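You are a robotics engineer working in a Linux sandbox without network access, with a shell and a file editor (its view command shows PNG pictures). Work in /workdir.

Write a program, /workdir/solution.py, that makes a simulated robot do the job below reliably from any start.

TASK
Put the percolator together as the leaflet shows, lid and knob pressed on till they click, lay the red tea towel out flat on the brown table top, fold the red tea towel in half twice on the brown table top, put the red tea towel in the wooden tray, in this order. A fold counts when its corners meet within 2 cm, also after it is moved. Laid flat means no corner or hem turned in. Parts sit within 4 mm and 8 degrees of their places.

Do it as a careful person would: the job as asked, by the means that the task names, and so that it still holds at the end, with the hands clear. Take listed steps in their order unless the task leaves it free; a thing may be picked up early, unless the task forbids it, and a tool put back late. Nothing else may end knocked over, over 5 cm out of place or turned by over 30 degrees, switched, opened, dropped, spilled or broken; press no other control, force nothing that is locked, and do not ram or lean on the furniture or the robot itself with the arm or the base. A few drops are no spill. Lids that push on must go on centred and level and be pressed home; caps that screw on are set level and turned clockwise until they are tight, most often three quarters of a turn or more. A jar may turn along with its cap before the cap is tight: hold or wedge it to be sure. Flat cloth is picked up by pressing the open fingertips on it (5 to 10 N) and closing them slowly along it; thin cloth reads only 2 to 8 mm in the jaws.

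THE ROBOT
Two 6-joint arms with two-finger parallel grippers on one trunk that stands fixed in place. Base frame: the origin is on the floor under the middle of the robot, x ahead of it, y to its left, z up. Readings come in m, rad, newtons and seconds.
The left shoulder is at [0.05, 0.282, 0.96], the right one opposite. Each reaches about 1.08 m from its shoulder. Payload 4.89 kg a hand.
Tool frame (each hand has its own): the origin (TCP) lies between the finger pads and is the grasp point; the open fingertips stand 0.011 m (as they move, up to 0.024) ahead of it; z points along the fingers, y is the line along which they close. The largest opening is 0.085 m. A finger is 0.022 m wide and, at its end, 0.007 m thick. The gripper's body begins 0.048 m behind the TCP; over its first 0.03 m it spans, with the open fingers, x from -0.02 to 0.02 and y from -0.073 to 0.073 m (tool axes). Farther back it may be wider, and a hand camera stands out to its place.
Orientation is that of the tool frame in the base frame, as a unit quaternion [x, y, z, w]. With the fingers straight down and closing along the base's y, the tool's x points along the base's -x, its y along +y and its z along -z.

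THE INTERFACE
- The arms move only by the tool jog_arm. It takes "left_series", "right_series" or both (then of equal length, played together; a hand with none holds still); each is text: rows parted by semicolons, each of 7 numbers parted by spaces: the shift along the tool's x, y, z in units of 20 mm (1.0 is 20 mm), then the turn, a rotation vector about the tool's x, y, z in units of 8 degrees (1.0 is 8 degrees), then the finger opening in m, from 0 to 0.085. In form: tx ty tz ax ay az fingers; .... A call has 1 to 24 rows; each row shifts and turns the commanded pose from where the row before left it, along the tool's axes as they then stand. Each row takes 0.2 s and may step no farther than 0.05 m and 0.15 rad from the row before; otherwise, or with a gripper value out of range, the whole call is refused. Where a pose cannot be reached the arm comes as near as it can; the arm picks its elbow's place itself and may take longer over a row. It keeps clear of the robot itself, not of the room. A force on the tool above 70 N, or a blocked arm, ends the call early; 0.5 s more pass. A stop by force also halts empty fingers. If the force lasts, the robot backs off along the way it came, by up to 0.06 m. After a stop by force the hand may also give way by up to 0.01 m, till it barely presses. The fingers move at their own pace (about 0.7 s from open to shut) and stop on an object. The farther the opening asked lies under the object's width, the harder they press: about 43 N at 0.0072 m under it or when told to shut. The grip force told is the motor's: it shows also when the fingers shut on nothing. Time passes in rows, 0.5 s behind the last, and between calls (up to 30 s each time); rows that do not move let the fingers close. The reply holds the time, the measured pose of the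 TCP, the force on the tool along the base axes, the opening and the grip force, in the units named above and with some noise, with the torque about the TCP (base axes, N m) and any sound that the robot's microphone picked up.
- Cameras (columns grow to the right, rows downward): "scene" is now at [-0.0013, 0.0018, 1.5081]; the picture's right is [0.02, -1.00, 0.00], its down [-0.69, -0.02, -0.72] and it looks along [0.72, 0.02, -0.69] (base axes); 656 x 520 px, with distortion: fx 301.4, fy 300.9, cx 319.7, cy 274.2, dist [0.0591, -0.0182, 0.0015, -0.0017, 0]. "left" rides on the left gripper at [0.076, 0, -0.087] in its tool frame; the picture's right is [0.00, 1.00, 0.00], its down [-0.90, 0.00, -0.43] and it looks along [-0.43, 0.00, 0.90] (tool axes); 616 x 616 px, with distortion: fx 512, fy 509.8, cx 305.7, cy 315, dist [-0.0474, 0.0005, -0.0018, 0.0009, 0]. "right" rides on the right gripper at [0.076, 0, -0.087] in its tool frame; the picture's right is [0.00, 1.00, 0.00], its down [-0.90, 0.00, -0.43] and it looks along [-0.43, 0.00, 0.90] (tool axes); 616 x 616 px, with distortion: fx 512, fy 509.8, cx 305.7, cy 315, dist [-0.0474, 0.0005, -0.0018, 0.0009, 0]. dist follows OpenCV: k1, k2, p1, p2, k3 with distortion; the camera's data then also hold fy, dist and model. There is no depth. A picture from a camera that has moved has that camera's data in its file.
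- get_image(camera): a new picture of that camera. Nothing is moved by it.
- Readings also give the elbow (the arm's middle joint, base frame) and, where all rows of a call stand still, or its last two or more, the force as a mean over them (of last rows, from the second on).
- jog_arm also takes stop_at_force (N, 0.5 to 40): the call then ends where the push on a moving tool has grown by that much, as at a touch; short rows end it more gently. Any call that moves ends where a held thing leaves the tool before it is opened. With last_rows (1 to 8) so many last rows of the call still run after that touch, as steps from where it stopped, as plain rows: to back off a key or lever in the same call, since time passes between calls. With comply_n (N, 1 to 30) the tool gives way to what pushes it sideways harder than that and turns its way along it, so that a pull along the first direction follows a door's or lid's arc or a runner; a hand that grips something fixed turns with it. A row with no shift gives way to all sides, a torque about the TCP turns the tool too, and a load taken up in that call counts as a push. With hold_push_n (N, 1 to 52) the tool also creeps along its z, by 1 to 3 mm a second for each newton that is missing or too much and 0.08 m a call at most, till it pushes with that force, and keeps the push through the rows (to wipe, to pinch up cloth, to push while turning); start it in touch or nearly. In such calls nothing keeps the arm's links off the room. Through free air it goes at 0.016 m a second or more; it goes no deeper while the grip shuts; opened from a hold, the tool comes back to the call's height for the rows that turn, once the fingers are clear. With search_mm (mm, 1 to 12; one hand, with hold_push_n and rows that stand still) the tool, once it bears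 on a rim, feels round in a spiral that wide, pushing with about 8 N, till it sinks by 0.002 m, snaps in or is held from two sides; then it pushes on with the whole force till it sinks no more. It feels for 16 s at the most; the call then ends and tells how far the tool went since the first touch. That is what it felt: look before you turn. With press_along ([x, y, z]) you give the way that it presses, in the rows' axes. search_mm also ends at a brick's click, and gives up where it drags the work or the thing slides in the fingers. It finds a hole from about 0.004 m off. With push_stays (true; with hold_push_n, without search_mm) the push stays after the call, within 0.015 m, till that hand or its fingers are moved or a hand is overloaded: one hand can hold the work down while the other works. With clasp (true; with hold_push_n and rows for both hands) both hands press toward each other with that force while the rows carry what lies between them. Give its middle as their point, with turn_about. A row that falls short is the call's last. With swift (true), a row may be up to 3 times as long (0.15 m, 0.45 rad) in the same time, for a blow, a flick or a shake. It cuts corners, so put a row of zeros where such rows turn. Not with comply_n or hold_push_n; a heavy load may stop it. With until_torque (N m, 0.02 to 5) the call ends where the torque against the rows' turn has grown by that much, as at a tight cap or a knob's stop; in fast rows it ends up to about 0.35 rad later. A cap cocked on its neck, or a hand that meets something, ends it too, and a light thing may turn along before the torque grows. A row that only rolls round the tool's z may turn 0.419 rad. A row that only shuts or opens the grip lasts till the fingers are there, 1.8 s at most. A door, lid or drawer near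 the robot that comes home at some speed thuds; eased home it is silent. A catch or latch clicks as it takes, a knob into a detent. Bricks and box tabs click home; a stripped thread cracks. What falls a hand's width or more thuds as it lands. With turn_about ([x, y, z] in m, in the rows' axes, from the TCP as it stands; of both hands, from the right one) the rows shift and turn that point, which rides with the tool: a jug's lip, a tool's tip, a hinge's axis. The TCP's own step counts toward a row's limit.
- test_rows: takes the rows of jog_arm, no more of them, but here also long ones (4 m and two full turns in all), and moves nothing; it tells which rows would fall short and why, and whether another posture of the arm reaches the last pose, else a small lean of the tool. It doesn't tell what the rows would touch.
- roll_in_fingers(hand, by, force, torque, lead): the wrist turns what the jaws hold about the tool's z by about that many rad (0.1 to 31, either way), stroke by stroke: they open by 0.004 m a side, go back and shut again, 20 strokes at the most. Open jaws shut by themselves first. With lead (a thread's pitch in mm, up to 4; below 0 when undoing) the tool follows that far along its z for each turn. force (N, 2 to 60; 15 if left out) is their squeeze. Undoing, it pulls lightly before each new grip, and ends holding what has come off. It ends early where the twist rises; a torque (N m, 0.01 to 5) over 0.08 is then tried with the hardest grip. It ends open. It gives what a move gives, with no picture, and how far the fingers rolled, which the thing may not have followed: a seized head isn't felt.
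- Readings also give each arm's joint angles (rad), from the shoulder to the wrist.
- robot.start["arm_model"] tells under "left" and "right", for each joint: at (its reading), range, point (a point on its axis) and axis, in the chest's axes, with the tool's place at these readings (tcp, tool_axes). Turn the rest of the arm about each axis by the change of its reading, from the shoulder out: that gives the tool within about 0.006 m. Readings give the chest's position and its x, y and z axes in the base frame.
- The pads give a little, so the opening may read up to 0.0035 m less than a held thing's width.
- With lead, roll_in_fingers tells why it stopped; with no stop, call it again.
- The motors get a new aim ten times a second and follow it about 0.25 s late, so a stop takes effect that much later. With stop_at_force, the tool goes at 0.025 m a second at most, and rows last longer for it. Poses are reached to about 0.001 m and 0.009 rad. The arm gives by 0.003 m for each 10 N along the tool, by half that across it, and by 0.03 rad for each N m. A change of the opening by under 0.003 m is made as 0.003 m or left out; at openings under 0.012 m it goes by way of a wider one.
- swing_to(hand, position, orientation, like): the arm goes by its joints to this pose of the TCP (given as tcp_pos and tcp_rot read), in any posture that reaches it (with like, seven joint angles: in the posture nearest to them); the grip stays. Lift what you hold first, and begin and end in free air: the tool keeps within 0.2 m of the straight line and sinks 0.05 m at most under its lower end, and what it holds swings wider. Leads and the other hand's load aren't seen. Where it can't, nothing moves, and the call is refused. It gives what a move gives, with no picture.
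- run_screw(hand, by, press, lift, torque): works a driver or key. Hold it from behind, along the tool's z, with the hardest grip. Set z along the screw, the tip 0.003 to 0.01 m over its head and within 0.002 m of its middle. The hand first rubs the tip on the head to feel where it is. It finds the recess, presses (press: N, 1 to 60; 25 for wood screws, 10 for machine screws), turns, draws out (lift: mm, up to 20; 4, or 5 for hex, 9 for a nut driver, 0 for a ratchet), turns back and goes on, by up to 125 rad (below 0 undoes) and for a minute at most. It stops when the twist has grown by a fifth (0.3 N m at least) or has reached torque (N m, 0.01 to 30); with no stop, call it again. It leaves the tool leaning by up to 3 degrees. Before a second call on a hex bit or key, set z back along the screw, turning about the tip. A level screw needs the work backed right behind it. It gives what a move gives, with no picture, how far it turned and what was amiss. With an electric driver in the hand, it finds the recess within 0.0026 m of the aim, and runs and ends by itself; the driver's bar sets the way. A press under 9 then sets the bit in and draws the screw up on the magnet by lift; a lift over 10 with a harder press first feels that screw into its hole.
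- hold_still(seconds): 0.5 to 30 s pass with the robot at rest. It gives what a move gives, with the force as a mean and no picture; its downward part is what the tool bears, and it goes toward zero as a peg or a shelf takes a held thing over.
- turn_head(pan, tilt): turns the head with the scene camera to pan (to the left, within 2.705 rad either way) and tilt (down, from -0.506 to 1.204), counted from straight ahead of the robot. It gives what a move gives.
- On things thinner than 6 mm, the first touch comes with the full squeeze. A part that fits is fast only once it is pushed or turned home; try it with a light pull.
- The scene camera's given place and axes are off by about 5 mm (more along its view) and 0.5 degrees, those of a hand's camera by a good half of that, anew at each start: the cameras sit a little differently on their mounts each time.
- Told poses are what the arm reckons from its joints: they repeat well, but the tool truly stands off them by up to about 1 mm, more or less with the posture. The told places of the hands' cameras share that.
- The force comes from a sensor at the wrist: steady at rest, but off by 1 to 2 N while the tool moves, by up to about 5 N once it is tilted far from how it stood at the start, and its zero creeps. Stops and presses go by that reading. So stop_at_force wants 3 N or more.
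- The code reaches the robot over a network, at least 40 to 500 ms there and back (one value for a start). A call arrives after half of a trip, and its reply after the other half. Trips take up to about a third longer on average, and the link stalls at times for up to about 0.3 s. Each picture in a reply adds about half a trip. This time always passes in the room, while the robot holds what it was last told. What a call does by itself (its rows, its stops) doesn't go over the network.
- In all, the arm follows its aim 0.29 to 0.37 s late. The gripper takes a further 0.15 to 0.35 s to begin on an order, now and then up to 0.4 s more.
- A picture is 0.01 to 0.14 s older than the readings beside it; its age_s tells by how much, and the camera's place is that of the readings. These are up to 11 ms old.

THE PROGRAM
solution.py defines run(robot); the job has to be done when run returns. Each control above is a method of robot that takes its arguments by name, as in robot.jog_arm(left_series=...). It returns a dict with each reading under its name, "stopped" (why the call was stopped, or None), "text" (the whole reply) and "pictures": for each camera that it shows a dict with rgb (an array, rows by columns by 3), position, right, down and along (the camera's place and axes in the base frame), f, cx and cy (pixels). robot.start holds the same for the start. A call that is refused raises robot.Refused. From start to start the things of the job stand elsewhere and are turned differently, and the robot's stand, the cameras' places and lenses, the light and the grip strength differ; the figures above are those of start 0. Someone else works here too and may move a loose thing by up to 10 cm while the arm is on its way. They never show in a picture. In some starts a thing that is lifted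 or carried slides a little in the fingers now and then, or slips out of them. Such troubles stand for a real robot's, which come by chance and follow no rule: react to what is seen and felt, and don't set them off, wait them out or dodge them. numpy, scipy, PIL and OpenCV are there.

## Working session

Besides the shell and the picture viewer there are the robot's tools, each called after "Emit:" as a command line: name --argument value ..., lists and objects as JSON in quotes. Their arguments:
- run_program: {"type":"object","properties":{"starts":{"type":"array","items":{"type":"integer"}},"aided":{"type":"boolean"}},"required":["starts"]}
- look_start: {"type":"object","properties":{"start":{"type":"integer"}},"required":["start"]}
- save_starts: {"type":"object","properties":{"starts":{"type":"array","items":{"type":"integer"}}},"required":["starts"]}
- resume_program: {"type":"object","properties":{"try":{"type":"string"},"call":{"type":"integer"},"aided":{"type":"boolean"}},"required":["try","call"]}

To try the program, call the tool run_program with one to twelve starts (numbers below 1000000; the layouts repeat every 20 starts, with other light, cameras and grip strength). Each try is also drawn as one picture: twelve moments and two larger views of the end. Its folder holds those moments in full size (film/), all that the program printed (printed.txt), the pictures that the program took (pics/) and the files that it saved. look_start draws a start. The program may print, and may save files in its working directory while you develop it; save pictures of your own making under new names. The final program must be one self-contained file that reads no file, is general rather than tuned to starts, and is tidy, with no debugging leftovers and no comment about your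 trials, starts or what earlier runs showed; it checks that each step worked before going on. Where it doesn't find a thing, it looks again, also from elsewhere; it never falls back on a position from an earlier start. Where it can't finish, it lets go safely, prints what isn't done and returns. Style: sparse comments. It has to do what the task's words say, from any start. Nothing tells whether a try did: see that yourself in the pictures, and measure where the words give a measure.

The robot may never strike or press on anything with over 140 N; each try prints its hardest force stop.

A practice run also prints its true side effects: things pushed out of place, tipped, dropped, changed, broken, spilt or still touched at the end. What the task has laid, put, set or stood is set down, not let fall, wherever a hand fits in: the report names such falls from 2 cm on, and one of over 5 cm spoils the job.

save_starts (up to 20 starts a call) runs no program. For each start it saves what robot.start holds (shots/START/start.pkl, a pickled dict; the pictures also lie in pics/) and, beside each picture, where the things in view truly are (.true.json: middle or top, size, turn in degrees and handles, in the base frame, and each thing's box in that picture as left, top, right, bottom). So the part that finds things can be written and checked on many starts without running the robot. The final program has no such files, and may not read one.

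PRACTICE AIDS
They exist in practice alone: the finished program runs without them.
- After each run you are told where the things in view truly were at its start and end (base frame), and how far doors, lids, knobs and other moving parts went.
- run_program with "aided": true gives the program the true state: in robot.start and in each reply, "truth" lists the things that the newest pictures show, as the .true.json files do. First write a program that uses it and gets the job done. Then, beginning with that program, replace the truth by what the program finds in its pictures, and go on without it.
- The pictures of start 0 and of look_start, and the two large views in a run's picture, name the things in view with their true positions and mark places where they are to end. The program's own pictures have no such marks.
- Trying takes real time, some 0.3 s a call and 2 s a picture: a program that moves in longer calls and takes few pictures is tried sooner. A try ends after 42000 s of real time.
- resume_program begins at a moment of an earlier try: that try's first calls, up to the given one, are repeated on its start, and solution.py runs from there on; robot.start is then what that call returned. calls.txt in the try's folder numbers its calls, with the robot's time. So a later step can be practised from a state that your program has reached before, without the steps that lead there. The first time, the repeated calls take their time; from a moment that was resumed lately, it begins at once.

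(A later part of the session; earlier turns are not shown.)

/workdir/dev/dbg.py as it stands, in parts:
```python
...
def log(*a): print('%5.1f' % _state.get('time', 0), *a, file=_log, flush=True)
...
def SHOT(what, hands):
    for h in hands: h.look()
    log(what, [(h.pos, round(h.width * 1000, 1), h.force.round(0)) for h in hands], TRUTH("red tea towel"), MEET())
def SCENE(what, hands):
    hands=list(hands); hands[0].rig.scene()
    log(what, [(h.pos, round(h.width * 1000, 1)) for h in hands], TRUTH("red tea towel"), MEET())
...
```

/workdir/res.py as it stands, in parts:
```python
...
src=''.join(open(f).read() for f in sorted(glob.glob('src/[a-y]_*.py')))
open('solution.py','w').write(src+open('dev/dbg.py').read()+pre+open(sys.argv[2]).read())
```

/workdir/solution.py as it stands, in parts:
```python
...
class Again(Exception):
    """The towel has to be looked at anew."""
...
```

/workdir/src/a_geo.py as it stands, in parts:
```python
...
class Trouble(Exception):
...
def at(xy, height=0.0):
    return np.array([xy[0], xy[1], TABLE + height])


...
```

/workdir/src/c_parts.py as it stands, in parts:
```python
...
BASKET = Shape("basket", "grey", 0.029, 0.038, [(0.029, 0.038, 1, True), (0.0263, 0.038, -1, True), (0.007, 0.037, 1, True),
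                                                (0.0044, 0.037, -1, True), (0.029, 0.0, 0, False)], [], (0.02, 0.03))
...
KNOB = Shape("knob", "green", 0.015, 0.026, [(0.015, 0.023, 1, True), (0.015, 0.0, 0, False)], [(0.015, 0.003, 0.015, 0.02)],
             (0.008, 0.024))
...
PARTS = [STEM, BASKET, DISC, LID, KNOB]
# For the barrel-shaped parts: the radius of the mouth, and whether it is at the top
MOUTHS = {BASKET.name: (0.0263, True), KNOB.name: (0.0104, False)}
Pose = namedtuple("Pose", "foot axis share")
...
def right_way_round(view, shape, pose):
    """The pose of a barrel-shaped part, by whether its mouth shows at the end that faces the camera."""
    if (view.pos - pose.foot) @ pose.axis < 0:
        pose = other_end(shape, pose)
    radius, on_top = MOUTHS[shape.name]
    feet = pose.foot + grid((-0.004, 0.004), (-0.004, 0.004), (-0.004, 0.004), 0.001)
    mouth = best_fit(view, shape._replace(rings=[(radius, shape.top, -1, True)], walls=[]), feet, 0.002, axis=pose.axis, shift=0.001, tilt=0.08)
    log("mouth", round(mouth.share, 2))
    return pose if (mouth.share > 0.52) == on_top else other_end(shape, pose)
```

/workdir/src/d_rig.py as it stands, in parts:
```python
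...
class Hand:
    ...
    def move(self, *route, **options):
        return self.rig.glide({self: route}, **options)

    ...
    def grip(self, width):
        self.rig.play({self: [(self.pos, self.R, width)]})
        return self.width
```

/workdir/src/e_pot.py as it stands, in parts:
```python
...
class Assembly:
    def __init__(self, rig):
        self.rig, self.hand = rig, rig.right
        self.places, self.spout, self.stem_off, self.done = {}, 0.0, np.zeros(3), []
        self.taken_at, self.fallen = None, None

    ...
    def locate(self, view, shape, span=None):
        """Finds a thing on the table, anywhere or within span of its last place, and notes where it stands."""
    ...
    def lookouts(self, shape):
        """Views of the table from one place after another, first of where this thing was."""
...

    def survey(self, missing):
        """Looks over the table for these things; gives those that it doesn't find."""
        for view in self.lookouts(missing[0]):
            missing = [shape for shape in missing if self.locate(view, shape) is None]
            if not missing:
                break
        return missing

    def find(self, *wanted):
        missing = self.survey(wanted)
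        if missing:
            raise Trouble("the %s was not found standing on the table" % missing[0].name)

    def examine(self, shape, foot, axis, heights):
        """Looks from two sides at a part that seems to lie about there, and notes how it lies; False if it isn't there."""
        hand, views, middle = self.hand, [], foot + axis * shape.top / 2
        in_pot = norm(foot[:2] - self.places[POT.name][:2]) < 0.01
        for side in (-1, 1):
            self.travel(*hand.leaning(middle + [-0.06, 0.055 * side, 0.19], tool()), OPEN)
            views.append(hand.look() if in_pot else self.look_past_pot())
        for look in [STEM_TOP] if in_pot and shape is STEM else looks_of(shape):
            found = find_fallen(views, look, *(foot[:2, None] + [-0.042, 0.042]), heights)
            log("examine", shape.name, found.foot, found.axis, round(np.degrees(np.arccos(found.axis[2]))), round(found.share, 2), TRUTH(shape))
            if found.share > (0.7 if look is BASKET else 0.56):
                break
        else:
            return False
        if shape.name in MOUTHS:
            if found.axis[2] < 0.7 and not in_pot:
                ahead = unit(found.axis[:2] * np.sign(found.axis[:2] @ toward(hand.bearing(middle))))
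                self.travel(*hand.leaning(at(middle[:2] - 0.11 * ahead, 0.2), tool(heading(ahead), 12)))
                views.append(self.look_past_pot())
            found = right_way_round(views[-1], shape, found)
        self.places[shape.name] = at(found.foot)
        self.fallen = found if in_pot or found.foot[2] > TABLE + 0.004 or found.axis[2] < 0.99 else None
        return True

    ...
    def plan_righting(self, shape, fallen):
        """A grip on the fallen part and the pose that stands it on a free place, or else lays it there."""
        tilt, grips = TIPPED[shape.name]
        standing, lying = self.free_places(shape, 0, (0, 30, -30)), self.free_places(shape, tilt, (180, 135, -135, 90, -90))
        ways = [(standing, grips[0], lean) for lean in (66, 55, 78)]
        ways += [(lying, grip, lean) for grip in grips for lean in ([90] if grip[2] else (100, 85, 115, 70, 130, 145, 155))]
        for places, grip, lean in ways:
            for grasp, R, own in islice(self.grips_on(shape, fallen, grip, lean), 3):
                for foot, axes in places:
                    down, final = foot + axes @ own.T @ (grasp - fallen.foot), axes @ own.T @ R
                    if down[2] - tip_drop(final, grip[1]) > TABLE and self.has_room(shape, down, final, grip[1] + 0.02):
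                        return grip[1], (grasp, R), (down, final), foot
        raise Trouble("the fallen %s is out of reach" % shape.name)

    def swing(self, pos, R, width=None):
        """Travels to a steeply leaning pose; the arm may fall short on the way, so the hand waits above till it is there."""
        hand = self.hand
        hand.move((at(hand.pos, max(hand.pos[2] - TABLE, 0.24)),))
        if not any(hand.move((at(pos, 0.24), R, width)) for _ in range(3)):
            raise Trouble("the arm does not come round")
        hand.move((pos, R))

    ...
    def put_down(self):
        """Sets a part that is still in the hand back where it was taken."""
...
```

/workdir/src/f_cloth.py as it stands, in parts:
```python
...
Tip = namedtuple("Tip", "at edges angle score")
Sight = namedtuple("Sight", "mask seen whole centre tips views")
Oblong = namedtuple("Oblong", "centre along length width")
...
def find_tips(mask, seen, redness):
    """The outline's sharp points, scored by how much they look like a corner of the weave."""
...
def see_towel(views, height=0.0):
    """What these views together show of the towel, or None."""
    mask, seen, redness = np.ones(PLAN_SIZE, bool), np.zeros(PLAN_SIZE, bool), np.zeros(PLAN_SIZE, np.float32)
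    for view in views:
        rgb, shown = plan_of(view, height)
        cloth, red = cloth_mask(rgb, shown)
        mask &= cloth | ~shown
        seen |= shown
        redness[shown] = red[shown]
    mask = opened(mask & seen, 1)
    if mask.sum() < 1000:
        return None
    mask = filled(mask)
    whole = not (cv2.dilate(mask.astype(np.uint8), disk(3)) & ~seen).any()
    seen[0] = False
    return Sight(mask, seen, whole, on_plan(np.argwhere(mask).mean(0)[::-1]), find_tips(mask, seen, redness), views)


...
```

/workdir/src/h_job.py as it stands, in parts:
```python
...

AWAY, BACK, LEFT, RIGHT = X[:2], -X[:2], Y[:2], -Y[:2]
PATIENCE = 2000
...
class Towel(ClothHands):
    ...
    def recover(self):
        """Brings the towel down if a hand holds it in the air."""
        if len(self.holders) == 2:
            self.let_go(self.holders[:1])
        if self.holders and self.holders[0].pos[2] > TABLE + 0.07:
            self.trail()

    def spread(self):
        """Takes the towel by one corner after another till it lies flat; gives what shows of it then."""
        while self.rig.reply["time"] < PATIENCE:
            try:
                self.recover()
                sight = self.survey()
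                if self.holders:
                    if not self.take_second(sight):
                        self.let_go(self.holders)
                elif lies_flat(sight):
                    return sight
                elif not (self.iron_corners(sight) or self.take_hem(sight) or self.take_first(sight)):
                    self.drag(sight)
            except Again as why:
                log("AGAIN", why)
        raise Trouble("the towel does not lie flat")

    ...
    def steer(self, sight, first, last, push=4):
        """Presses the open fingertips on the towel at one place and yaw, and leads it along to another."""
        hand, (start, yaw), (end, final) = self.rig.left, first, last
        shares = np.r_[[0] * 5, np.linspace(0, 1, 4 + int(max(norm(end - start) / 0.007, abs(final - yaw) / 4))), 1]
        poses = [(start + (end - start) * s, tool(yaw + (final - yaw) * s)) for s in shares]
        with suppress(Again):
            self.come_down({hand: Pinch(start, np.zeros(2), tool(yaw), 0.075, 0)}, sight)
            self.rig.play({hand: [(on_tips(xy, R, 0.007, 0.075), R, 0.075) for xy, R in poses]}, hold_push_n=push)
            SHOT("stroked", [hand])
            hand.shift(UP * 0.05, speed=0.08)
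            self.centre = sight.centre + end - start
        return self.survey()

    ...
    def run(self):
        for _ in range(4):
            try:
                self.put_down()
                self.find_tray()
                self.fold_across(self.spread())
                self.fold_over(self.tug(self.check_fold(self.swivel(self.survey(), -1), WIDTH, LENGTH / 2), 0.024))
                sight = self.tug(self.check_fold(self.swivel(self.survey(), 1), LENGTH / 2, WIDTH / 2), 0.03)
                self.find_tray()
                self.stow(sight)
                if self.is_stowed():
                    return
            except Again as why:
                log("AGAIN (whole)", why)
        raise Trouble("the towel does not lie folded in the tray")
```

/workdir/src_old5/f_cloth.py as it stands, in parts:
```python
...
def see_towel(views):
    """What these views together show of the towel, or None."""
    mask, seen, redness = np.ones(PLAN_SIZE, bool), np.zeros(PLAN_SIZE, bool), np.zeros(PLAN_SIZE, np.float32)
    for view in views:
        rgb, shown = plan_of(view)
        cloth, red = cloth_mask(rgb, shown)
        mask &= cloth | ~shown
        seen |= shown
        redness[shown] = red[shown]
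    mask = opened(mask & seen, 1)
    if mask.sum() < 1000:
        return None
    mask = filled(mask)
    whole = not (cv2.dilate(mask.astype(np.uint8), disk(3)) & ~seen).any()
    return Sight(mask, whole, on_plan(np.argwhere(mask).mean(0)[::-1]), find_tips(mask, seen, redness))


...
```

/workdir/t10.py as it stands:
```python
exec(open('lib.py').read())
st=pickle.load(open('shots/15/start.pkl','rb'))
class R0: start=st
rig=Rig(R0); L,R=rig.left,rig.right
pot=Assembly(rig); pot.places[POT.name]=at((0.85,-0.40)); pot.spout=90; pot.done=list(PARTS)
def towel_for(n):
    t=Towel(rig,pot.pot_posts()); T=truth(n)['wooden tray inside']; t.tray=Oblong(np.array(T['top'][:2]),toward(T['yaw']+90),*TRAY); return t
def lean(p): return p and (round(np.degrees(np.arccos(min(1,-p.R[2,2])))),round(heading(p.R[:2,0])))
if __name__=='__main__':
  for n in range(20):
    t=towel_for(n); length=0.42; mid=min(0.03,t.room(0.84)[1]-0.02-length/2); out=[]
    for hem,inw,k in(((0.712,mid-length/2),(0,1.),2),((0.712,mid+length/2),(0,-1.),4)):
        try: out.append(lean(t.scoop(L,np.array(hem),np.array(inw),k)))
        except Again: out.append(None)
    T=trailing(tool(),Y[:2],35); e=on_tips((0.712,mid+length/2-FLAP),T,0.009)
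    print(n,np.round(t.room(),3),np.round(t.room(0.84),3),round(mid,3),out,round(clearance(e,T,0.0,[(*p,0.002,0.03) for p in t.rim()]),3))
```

```bash
cd /workdir && cp -r src src_old16 && python3 - <<'EOF'
import re
def sub(f, a, b):
    s=open(f).read(); assert s.count(a)==1,(f,a,s.count(a)); open(f,'w').write(s.replace(a,b))
sub('src/c_parts.py','''# For the barrel-shaped parts: the radius of the mouth, and whether it is at the top
MOUTHS = {BASKET.name: (0.0263, True), KNOB.name: (0.0104, False)}''','''# For the barrel-shaped parts: the radius of the mouth, whether it is at the top, and the share of its rim that has to show
MOUTHS = {BASKET.name: (0.0263, True, 0.41), KNOB.name: (0.0104, False, 0.52)}''')
sub('src/c_parts.py','radius, on_top = MOUTHS','radius, on_top, least = MOUTHS')
sub('src/c_parts.py','(mouth.share > 0.52)','(mouth.share > least)')
sub('src/e_pot.py','''        ways += [(lying, grip, lean) for grip in grips for lean in ([90] if grip[2] else (100, 85, 115, 70, 130, 145, 155))]''',
'''        leans = sorted(range(70, 161, 15), key=lambda lean: abs(lean - 95 + 30 * fallen.axis[2]))
        ways += [(lying, grip, lean) for grip in grips for lean in ([90] if grip[2] else leans)]''')
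sub('src/e_pot.py','''        if not any(hand.move((at(pos, 0.24), R, width)) for _ in range(3)):
            raise Trouble("the arm does not come round")
        hand.move((pos, R))''','''        if not (any(hand.move((at(pos, 0.24), R, width)) for _ in range(3)) and hand.move((pos, R))):
            raise Trouble("the arm does not come round")''')
sub('src/e_pot.py','(0.7 if look is BASKET else 0.56)','(0.7 if look is BASKET else 0.54)')
EOF
grep -h "!!" runs/046_start22[4-9]/log.txt runs/046_start23[01]/log.txt | cut -c1-260 | sed 's/^ *[0-9.]* *!! [0-9]* //' | sort | uniq -c | sort -rn | head -30; grep -h "!!" runs/045_start*/log.txt | cut -c1-260 | sed 's/^ *[0-9.]* *!! [0-9]* //' | grep -i "reach\|short\|body" | head -20
```

```text
      5 ["stopped in row 13 (right hand): the force on the tool changed by as much as was asked; the commanded pose now lies on the row's line, as far along as the tool g"]
      5 ["stopped in row 11 (right hand): the force on the tool changed by as much as was asked; the commanded pose now lies on the row's line, as far along as the tool g"]
      4 ["stopped in row 12 (right hand): the force on the tool changed by as much as was asked; the commanded pose now lies on the row's line, as far along as the tool g"]
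      4 ["right hand out of reach, approached as far as the arm can: row 2 (row 2: the arm would meet the robot's body; short by 0.001 m and 0.07 rad)"]
      3 ["stopped in row 6 (right hand): the force on the tool changed by as much as was asked; the commanded pose now lies on the row's line, as far along as the tool go"]
      2 ["right hand out of reach, approached as far as the arm can: row 9 (row 9: the arm would meet the robot's body; short by 0.001 m and 0.052 rad)"]
      2 ["right hand out of reach, approached as far as the arm can: row 1 (row 1: the arm would meet the robot's body; short by 0.006 m and 0.0 rad)"]
      1 ["stopped in row 8 (right hand): the force on the tool changed by as much as was asked; the commanded pose now lies on the row's line, as far along as the tool go"]
      1 ["stopped in row 5 (right hand): the force on the tool changed by as much as was asked; the commanded pose now lies on the row's line, as far along as the tool go"]
      1 ["stopped in row 2 (right hand): the force on the tool changed by as much as was asked; the commanded pose now lies on the row's line, as far along as the tool go"]
      1 ["stopped in row 10 (right hand): the force on the tool changed by as much as was asked; the commanded pose now lies on the row's line, as far along as the tool g"]
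      1 ["right hand out of reach, approached as far as the arm can: row 3 (row 3: the arm would meet the robot's body; short by 0.005 m and 0.0 rad)"]
      1 ["right hand out of reach, approached as far as the arm can: row 2 (row 2: the arm would meet the robot's body; short by 0.011 m and 0.0 rad)"]
      1 ["right hand out of reach, approached as far as the arm can: row 1 (row 1: the arm would meet the robot's body; short by 0.012 m and 0.0 rad)"]
      1 ["right hand out of reach, approached as far as the arm can: row 1 (row 1: the arm would meet the robot's body; short by 0.011 m and 0.0 rad)"]
      1 ["right hand out of reach, approached as far as the arm can: row 1 (row 1: the arm would meet the robot's body; short by 0.008 m and 0.0 rad)"]
      1 ["right hand out of reach, approached as far as the arm can: row 1 (row 1: the arm would meet the robot's body; short by 0.005 m and 0.0 rad)"]
      1 ["right hand out of reach, approached as far as the arm can: row 1 (row 1: the arm would meet the robot's body; short by 0.004 m and 0.0 rad)"]
['right hand out of reach, approached as far as the arm can: row 16 (row 16: joint 3 at its end (1 is at the shoulder); short by 0.005 m and 0.052 rad)', 'stops so far: 1']
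['right hand out of reach, approached as far as the arm can: row 8 (row 8: the arm would meet the other arm; short by 0.006 m and 0.052 rad)']
['right hand out of reach, approached as far as the arm can: row 2 (row 2: the arm would meet the other arm; short by 0.009 m and 0.087 rad)']
['right hand out of reach, approached as far as the arm can: row 2 (row 2: the arm would meet the other arm; short by 0.009 m and 0.087 rad)']
['right hand out of reach, approached as far as the arm can: row 12 (row 12: joint 3 at its end (1 is at the shoulder); short by 0.006 m and 0.035 rad)']
['right hand out of reach, approached as far as the arm can: row 2 (row 2: joint 3 at its end (1 is at the shoulder); short by 0.005 m and 0.035 rad)']
['right hand out of reach, approached as far as the arm can: row 2 (row 2: joint 3 at its end (1 is at the shoulder); short by 0.005 m and 0.035 rad)']
```

```bash
cd /workdir && cat fake.py | head -80; cat flow.sh sl.sh; ls runs | tail -5; ls runs/043_start136
```

```text
# kinematic stand-in for the robot: catches code errors, over-long rows and poses out of reach
exec(open('t10.py').read().split("if __name__")[0])
def arm_balls(h,r):
    p,M,pts,ax=h.chain.forward(np.array(r[h.name+'_joint angles'])[h.chain.used])
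    p=np.array(r[h.name+'_tcp_pos']); b=hand_balls(min(OPEN,float(r[h.name+'_width']))); b[:,:3]=p+b[:,:3]@M.T
    k=np.vstack([np.linspace(pts[i],pts[i+1],8) for i in (2,3,4)]+[np.linspace(pts[5],p-0.16*M[:,2],4)])
    return np.vstack([b,np.c_[k,np.full(len(k),0.05)]])
def arm_gap(r):
    a,b=arm_balls(L,r),arm_balls(R,r); d=norm(a[:,None,:3]-b[:,:3])-a[:,None,3]-b[:,3]; i,j=np.unravel_index(d.argmin(),d.shape)
    return round(float(d.min()),3),int(i),int(j)
class Fake:
    class Refused(Exception): pass
    def __init__(s): s.start=dict(st); s.r=dict(st); s.t=0; s.bad=[]; s.grab=0.007; s.low=(9,); s.gap=(9,)
    def jog_arm(s,**kw):
        text=''
        for h in(L,R):
            if h.name+'_series' not in kw: continue
            rows=kw[h.name+'_series']
            if not rows: continue
            p=np.array(s.r[h.name+'_tcp_pos'],float); M=Rot.from_quat(s.r[h.name+'_tcp_rot']).as_matrix(); q=np.array(s.r[h.name+'_joint angles'],float)
            rows=[np.array(r.split(),float) for r in rows.split(';')]; assert len(rows)<=24
            for r in rows:
                assert norm(r[:3])*0.02<=0.05 and np.radians(norm(r[3:6])*8)<=0.15 and 0<=r[6]<=0.085,r
                p=p+M@r[:3]*0.02; M=M@Rot.from_rotvec(r[3:6]*8,degrees=True).as_matrix()
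                k=h.chain.solve(p,M,q[h.chain.used])
                if k is None: s.bad.append((h.name,p.round(3).tolist(),round(np.degrees(np.arccos(min(1,-M[2,2]))))))
                else: q[h.chain.used]=k
                s.low=min(s.low,(round(float(clearance(p,M,r[6],s.posts)),3),h.name,p.round(3).tolist(),round(heading(M[:2,0]))))
            s.r.update({h.name+'_tcp_pos':p,h.name+'_tcp_rot':Rot.from_matrix(M).as_quat(),h.name+'_joint angles':q,h.name+'_width':r[6] or s.grab})
        s.t+=0.2*len(rows)+0.5
        s.gap=min(s.gap,arm_gap(s.r)+(round(s.t),))
        if kw.get('stop_at_force')==4 and 'left_series' in kw and 'right_series' in kw and norm(s.r['left_tcp_pos']-s.r['right_tcp_pos'])>s.taut: return dict(s.r,text='',stopped='force')
        return dict(s.r,text=text,stopped=None)
    def hold_still(s,seconds): return dict(s.r,text='',stopped=None)
    def get_image(s,camera): return {'pictures':st['pictures']}
def SHOT(*a): pass
SCENE=SHOT
def TRUTH(*a): pass
MEET=SPANS=TRUTH
corner_near=lambda v,g,*a:g
has_moved=lambda *a:False
see_tray=lambda *a:None
see_tail=lambda *a:(np.array([0.73,0.1]),toward(88))
def rect(c,l,w,yaw=90):
    m=np.zeros(PLAN_SIZE,np.uint8); k=corners_of(Oblong(np.array(c),toward(yaw),l,w)); cv2.fillPoly(m,[((k-PLAN_AT)*1000)[:,::-1].round().astype(np.int32)],1)
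    tips=[Tip(k[i],[unit(k[i-1]-k[i]),unit(k[(i+1)%4]-k[i])],90,0.5) for i in range(4)]
    return Sight(m>0,np.ones(PLAN_SIZE,bool),True,np.array(c),tips,[])
def trial(n,name,fn,taut=0.36):
    if os.environ.get('ONLY') and name not in os.environ['ONLY'].split(): return
    f=Fake(); f.taut=taut; rig.robot=f; rig.reply=f.r; L.asked=R.asked=OPEN; t=towel_for(n); f.posts=t.posts+[(*p,0.002,0.03) for p in t.rim()]
    try: r=fn(t)
    except (Again,Trouble) as e: r=repr(e)
    print(n,name,r,'t=%.0f'%f.t,f.low,'gap',f.gap,len(f.bad),f.bad[:1],f.bad[-1:])
if __name__=='__main__':
  for n in map(int,sys.argv[1:]):
    t=towel_for(n); m=min(0.03,t.room(0.84)[1]-0.23); m2=min(0,t.room()[1]-0.2)
    def sized(l,w,fn):
        def f(t): t.length,t.width=l,w; return fn(t)
        return f
    trial(n,'fold1',sized(0.42,0.278,lambda t:t.fold_across(rect((0.785,m2),0.415,0.275))))
    trial(n,'fold1r',sized(0.42,0.278,lambda t:t.fold_across(rect((0.797,0.005),0.415,0.275))))
    y=t.lane()
    def swivel(t):
        ss=[rect((0.73,y),0.275,0.2075,87),rect((0.765,y),0.275,0.2075,3),rect((0.7065,y),0.275,0.2075,0)]; t.survey=lambda:ss.pop(0); t.depth=0.277; return bool(t.tug(t.swivel(ss.pop(0),-1),0.03))
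    trial(n,'swivel',swivel)
    def fold2(t): t.depth=0.277; t.overlook((0.7,y)); return t.fold_over(rect((0.7145,y),0.275,0.2075,1))
    trial(n,'fold2',fold2)
    trial(n,'stow',lambda t:t.stow(rect((0.672,y),0.21,0.137,0)))
    def iron(t):
        t.laid_flat=True; s=rect((0.785,m2),0.415,0.275); s=s._replace(tips=[k._replace(score=-0.4) for k in s.tips]); return t.iron_corners(s)
    trial(n,'iron',iron)
    def iron2(t):
        t.laid_flat=True; s=rect((0.77,m2),0.385,0.255); return t.iron_corners(s)
    trial(n,'iron2',iron2)
    if len(sys.argv)>3: continue
    trial(n,'near',lambda t:t.take_hem(rect((0.775,m2),0.415,0.245)))
    def far(t): t.doubted=[np.array([0.65,m2+y]) for y in(-0.2,0.2)]; return t.take_hem(rect((0.775,m2),0.415,0.245))
    trial(n,'far',far,0.4)
    for y in (0.1,-0.1):
        def first(t):
#!/bin/bash
# flow.sh RUNNO : one line of steps per start
cd /workdir; for d in runs/$1_*; do python3 - $d <<'P'
import sys,re
o=[]
for l in open(sys.argv[1]+'/log.txt'):
    w=l.split(); 
    if len(w)<2: continue
    t=w[0].split('.')[0]; k=w[1]
    if k=='==' and w[2] in('first','second'): o.append('| %s %s'%(t,w[2][0].upper()+w[2][1:3]))
    elif k=='==' and w[2]=='hem': o.append('| %s Hem%s'%(t,'FLAT' if w[4]=='True' else 'near' if w[3]=='True' else 'far'))
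    elif k=='heap': o.append('| %s heap'%t)
    elif k=='taut': o.append('%.2f'%float(w[2]))
    elif k=='covered': o.append('c'+w[2])
    elif k=='AGAIN': o.append('!'+'_'.join(w[2:])[:26].replace('the_',''))
    elif k=='flat?' and float(w[2])>0.85: o.append('f'+w[2])
    elif k=='folded?': m=re.search(r'MEET \[(.*)\]',l); o.append('|| %s FOLD[%s]'%(t,m and ','.join(x for x in m.group(1).split() if int(x)<100)))
    elif k=='!!' and 'snap' not in l and 'as much' not in l: o.append('!!'+l.split("[")[1][1:30].replace(' ','_'))
print(sys.argv[1][-4:],' '.join(o))
P
done
#!/bin/bash
# sl.sh RUN [cols]: short log
grep -v "  pic " /workdir/runs/$1/log.txt | sed -e "s/'lies_open.*MEET/MEET/" -e "s/np.float64//g" -e "s/{'own_corners'://" -e "s/array//g" | cut -c1-${2:-280}
046_start227
046_start228
046_start229
046_start230
046_start231
calls.txt
film.png
log.txt
printed.txt
solution.py
```

```bash
cd /workdir && python3 - <<'EOF'
def sub(f, a, b):
    s=open(f).read(); assert s.count(a)==1,(f,a,s.count(a)); open(f,'w').write(s.replace(a,b))
sub('src/h_job.py','''            try:
                self.recover()''','''            with suppress(Again):
                self.recover()''')
sub('src/h_job.py','''            except Again as why:
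                log("AGAIN", why)
''','')
sub('src/h_job.py','''            try:
                self.put_down()''','''            with suppress(Again):
                self.put_down()''')
sub('src/h_job.py','''            except Again as why:
                log("AGAIN (whole)", why)
''','')
sub('src/f_cloth.py','"mask seen whole centre tips views"','"mask seen whole centre tips"')
sub('src/f_cloth.py','find_tips(mask, seen, redness), views)','find_tips(mask, seen, redness))')
sub('src/e_pot.py','''    def survey(self, missing):
        """Looks over the table for these things; gives those that it doesn't find."""
        for view in self.lookouts(missing[0]):
            missing = [shape for shape in missing if self.locate(view, shape) is None]
            if not missing:
                break
        return missing

    def find(self, *wanted):
        missing = self.survey(wanted)
        if missing:
            raise Trouble("the %s was not found standing on the table" % missing[0].name)
''','''    def find(self, *missing):
        for view in self.lookouts(missing[0]):
            missing = [shape for shape in missing if self.locate(view, shape) is None]
            if not missing:
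                return
        raise Trouble("the %s was not found standing on the table" % missing[0].name)
''')
s=open('dev/dbg.py').read()
open('dev/dbg.py','w').write(s+'''if 'Again' in globals(): Again.__init__=lambda s,*a:(log('AGAIN',*a),Exception.__init__(s,*a))[1]
''')
s=open('fake.py').read().replace('np.array(c),tips,[])','np.array(c),tips)'); open('fake.py','w').write(s)
EOF
cat > build.py <<'EOF'
# clean build: src/ without the development lines -> solution.py
import ast, glob, re, builtins, sys
text=''.join(open(f).read() for f in sorted(glob.glob('/workdir/src/[a-z]_*.py')))
text=''.join(l for l in text.splitlines(True) if not re.match(r'\s*(log|SHOT|SCENE)\(',l))
tree=ast.parse(text)
loads=[n.id for n in ast.walk(tree) if isinstance(n,ast.Name) and isinstance(n.ctx,ast.Load)]
attrs=[n.attr for n in ast.walk(tree) if isinstance(n,ast.Attribute) and isinstance(n.ctx,ast.Load)]
stores={n.id for n in ast.walk(tree) if isinstance(n,ast.Name) and not isinstance(n.ctx,ast.Load)}
defs={n.name for n in ast.walk(tree) if isinstance(n,(ast.FunctionDef,ast.ClassDef))}
args={n.arg for n in ast.walk(tree) if isinstance(n,ast.arg)}|{n.name for n in ast.walk(tree) if isinstance(n,ast.ExceptHandler)}
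imps={(a.asname or a.name) for n in ast.walk(tree) if isinstance(n,(ast.Import,ast.ImportFrom)) for a in n.names}
print('undefined',set(loads)-stores-defs-args-imps-set(dir(builtins)))
print('unused',{d for d in defs|imps|stores if d not in loads and d not in attrs and d not in('run','__init__','_')})
print('attrs never read',{n.attr for n in ast.walk(tree) if isinstance(n,ast.Attribute) and isinstance(n.ctx,ast.Store)}-set(attrs))
for f in ast.walk(tree):
    if isinstance(f,ast.FunctionDef):
        names=[n for n in ast.walk(f) if isinstance(n,ast.Name)]
        u=({n.id for n in names if isinstance(n.ctx,ast.Store)}|{a.arg for a in f.args.args})-{n.id for n in names if isinstance(n.ctx,ast.Load)}-{'_','self'}
        if u: print('unused in',f.name,u)
print(len(text.splitlines()),'lines; longest',max(map(len,text.splitlines())))
open(sys.argv[1] if len(sys.argv)>1 else '/workdir/solution.py','w').write(text)
EOF
python3 build.py; grep -n "survey" src/*.py | head -20; timeout 500 python3 fake.py 0 7 13 2>&1 | cut -c1-230
```

```text
undefined set()
unused {'RIGHT'}
attrs never read set()
1873 lines; longest 147
src/g_towel.py:70:    def survey(self):
src/h_job.py:192:                sight = self.survey()
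src/h_job.py:239:        return self.survey()
src/h_job.py:361:                self.fold_over(self.tug(self.check_fold(self.swivel(self.survey(), -1), WIDTH, LENGTH / 2), 0.024))
src/h_job.py:362:                sight = self.tug(self.check_fold(self.swivel(self.survey(), 1), LENGTH / 2, WIDTH / 2), 0.03)
0 fold1 None t=24 (0.115, 'left', [0.818, 0.106, 0.773], 95) gap (0.088, 48, 36, 4) 0 [] []
0 fold1r None t=24 (0.117, 'left', [0.828, 0.104, 0.775], 95) gap (0.037, 47, 36, 4) 1 [('right', [0.836, -0.105, 0.823], 22)] [('right', [0.836, -0.105, 0.823], 22)]
0 swivel True t=24 (0.233, 'left', [0.743, -0.02, 0.762], -166) gap (0.337, 48, 5, 16) 0 [] []
0 fold2 None t=28 (0.053, 'right', [0.782, -0.128, 0.823], -96) gap (0.103, 13, 5, 2) 0 [] []
0 stow None t=30 (0.015, 'left', [0.749, 0.506, 0.788], -122) gap (0.285, 20, 5, 16) 0 [] []
0 iron True t=52 (0.08, 'right', [0.915, -0.2, 0.759], 45) gap (0.498, 13, 36, 16) 0 [] []
0 iron2 True t=52 (0.085, 'right', [0.89, -0.185, 0.759], 45) gap (0.483, 20, 5, 2) 0 [] []
7 fold1 None t=24 (0.067, 'left', [0.827, 0.106, 0.772], 95) gap (0.088, 48, 36, 4) 0 [] []
7 fold1r None t=24 (0.069, 'left', [0.827, 0.103, 0.772], 95) gap (0.037, 47, 36, 4) 1 [('right', [0.836, -0.105, 0.823], 22)] [('right', [0.836, -0.105, 0.823], 22)]
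7 swivel True t=24 (0.233, 'left', [0.743, -0.02, 0.762], -166) gap (0.337, 48, 5, 16) 0 [] []
7 fold2 None t=28 (0.053, 'right', [0.782, -0.128, 0.823], -96) gap (0.103, 13, 5, 2) 0 [] []
7 stow None t=30 (0.015, 'left', [0.801, 0.518, 0.788], -153) gap (0.285, 20, 5, 16) 0 [] []
7 iron True t=52 (0.026, 'left', [0.915, 0.2, 0.759], 135) gap (0.498, 13, 36, 16) 0 [] []
7 iron2 True t=52 (0.029, 'left', [0.89, 0.185, 0.759], 135) gap (0.483, 20, 5, 2) 0 [] []
13 fold1 None t=24 (0.09, 'left', [0.827, 0.106, 0.772], 95) gap (0.088, 48, 36, 4) 0 [] []
13 fold1r None t=24 (0.092, 'left', [0.827, 0.103, 0.772], 95) gap (0.037, 47, 36, 4) 1 [('right', [0.836, -0.105, 0.823], 22)] [('right', [0.836, -0.105, 0.823], 22)]
13 swivel True t=24 (0.233, 'left', [0.743, -0.02, 0.762], -166) gap (0.337, 48, 5, 16) 0 [] []
13 fold2 None t=28 (0.053, 'right', [0.782, -0.128, 0.823], -96) gap (0.103, 13, 5, 2) 0 [] []
13 stow None t=30 (0.015, 'left', [0.765, 0.546, 0.788], -148) gap (0.285, 20, 5, 16) 0 [] []
13 iron True t=52 (0.064, 'left', [0.915, 0.2, 0.759], 135) gap (0.498, 13, 36, 16) 0 [] []
13 iron2 True t=52 (0.066, 'left', [0.89, 0.185, 0.759], 135) gap (0.483, 20, 5, 2) 0 [] []
```

```bash
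cd /workdir && sed -i 's/^AWAY, BACK, LEFT, RIGHT = X\[:2\], -X\[:2\], Y\[:2\], -Y\[:2\]/AWAY, BACK, LEFT = X[:2], -X[:2], Y[:2]/' src/h_job.py && python3 build.py && head -c 1500 runs/043_start137/calls.txt; echo; cat runs/043_start137/printed.txt; grep -n "#" solution.py; df -h /workdir | tail -1
```

```text
undefined set()
unused set()
attrs never read set()
1873 lines; longest 147
1 2.6 s jog_arm
2 2.7 s get_image
3 6.4 s jog_arm
4 6.6 s get_image
5 9.6 s jog_arm
6 9.8 s get_image
7 11.4 s jog_arm
8 13.4 s jog_arm
9 15.0 s jog_arm
10 18.3 s jog_arm
11 18.5 s get_image
12 21.4 s jog_arm
13 22.6 s jog_arm
14 24.8 s jog_arm
15 26.1 s jog_arm
16 27.3 s jog_arm
17 28.5 s jog_arm
18 29.7 s jog_arm
19 31.3 s jog_arm
20 31.4 s get_image
21 34.5 s jog_arm
22 34.7 s get_image
23 36.4 s jog_arm
24 37.8 s jog_arm
25 39.4 s jog_arm
26 42.4 s jog_arm
27 42.5 s get_image
28 44.5 s jog_arm
29 46.5 s jog_arm
30 50.1 s jog_arm
31 51.5 s jog_arm
32 53.1 s jog_arm
33 53.3 s get_image
34 56.6 s jog_arm
35 56.7 s get_image
36 58.4 s jog_arm
37 59.8 s jog_arm
38 61.4 s jog_arm
39 64.4 s jog_arm
40 64.5 s get_image
41 66.5 s jog_arm
42 68.7 s jog_arm
43 70.2 s jog_arm
44 70.5 s get_image
45 72.5 s jog_arm
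46 74.5 s jog_arm
47 76.1 s jog_arm
48 77.5 s jog_arm
49 79.1 s jog_arm
50 79.3 s get_image
51 83.0 s jog_arm
52 83.2 s get_image
53 84.8 s jog_arm
54 86.2 s jog_arm
55 87.8 s jog_arm
56 91.4 s jog_arm
57 91.6 s get_image
58 93.5 s jog_arm
59 95.5 s jog_arm
60 96.8 s jog_arm
61 98.7 s jog_arm
62 100.1 s jog_arm
63 101.3 s jog_arm
64 102.8 s jog_arm
65 104.3 s jog_arm
66 104.5 s get_image
67 107.4 s jog_arm
68 107.6 s get_image
69 109.2 s jog_arm
70 110.8 s jog_arm
71 113.1 s jog_arm
72 116.0 s jog_arm
73 116.2 s get_image
74 118.1 s jog_arm
75 119.4 s jog_arm
76 121.4 s jog_arm
77 122.9 s jog_arm
78 124.7 s jog_arm
79 126.5 s jog_arm
80 128.3 s jog_arm
81 129.6 s jog_arm
82 
Done.
107:# Cameras
244:# The percolator's parts as the cameras see them
246:# rings: (radius, height, polarity, whole); walls: (radius, height) at both ends; paint: (radius, height) of a plain ring;
247:# steepest: the tilt up to which these edges show
265:# For the barrel-shaped parts: the radius of the mouth, whether it is at the top, and the share of its rim that has to show
405:# Moving the robot
540:# Putting the percolator together
542:# grip: the width held; opening: the jaws before and after; tips: the fingertips' height over the part's foot;
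543:# entry, seat: the height of its foot over the table where it meets its place and where it is home
550:# For the parts that can tip over: the tilt at which they lie, and their grips as (height on the axis, width, roll of the hand)
955:# Seeing the towel and the tray
1252:# Handling cloth
1255:# spot: where the jaws shut; sweep: how far they travel to it while they shut; R: the tool's axes; span: the opening before;
1256:# rise: how much higher the inner finger stands than the outer one, which travels
1502:# Spreading, folding and putting away the towel
1606:            # Held by a diagonal, it lies double: the hand that stays is the one to which the upper layer's long hem runs.
1628:        # Laid away by its near hem it is turned over, so that what was tucked under comes to lie on top.
/dev/vda        252G  1.9G   80G   3% /
```

```bash
cd /workdir && cp solution.py clean_v1.py && python3 -c "
import importlib.util,sys
s=importlib.util.spec_from_file_location('s','solution.py'); m=importlib.util.module_from_spec(s); s.loader.exec_module(m); print('ok')"
```

```text
ok
```

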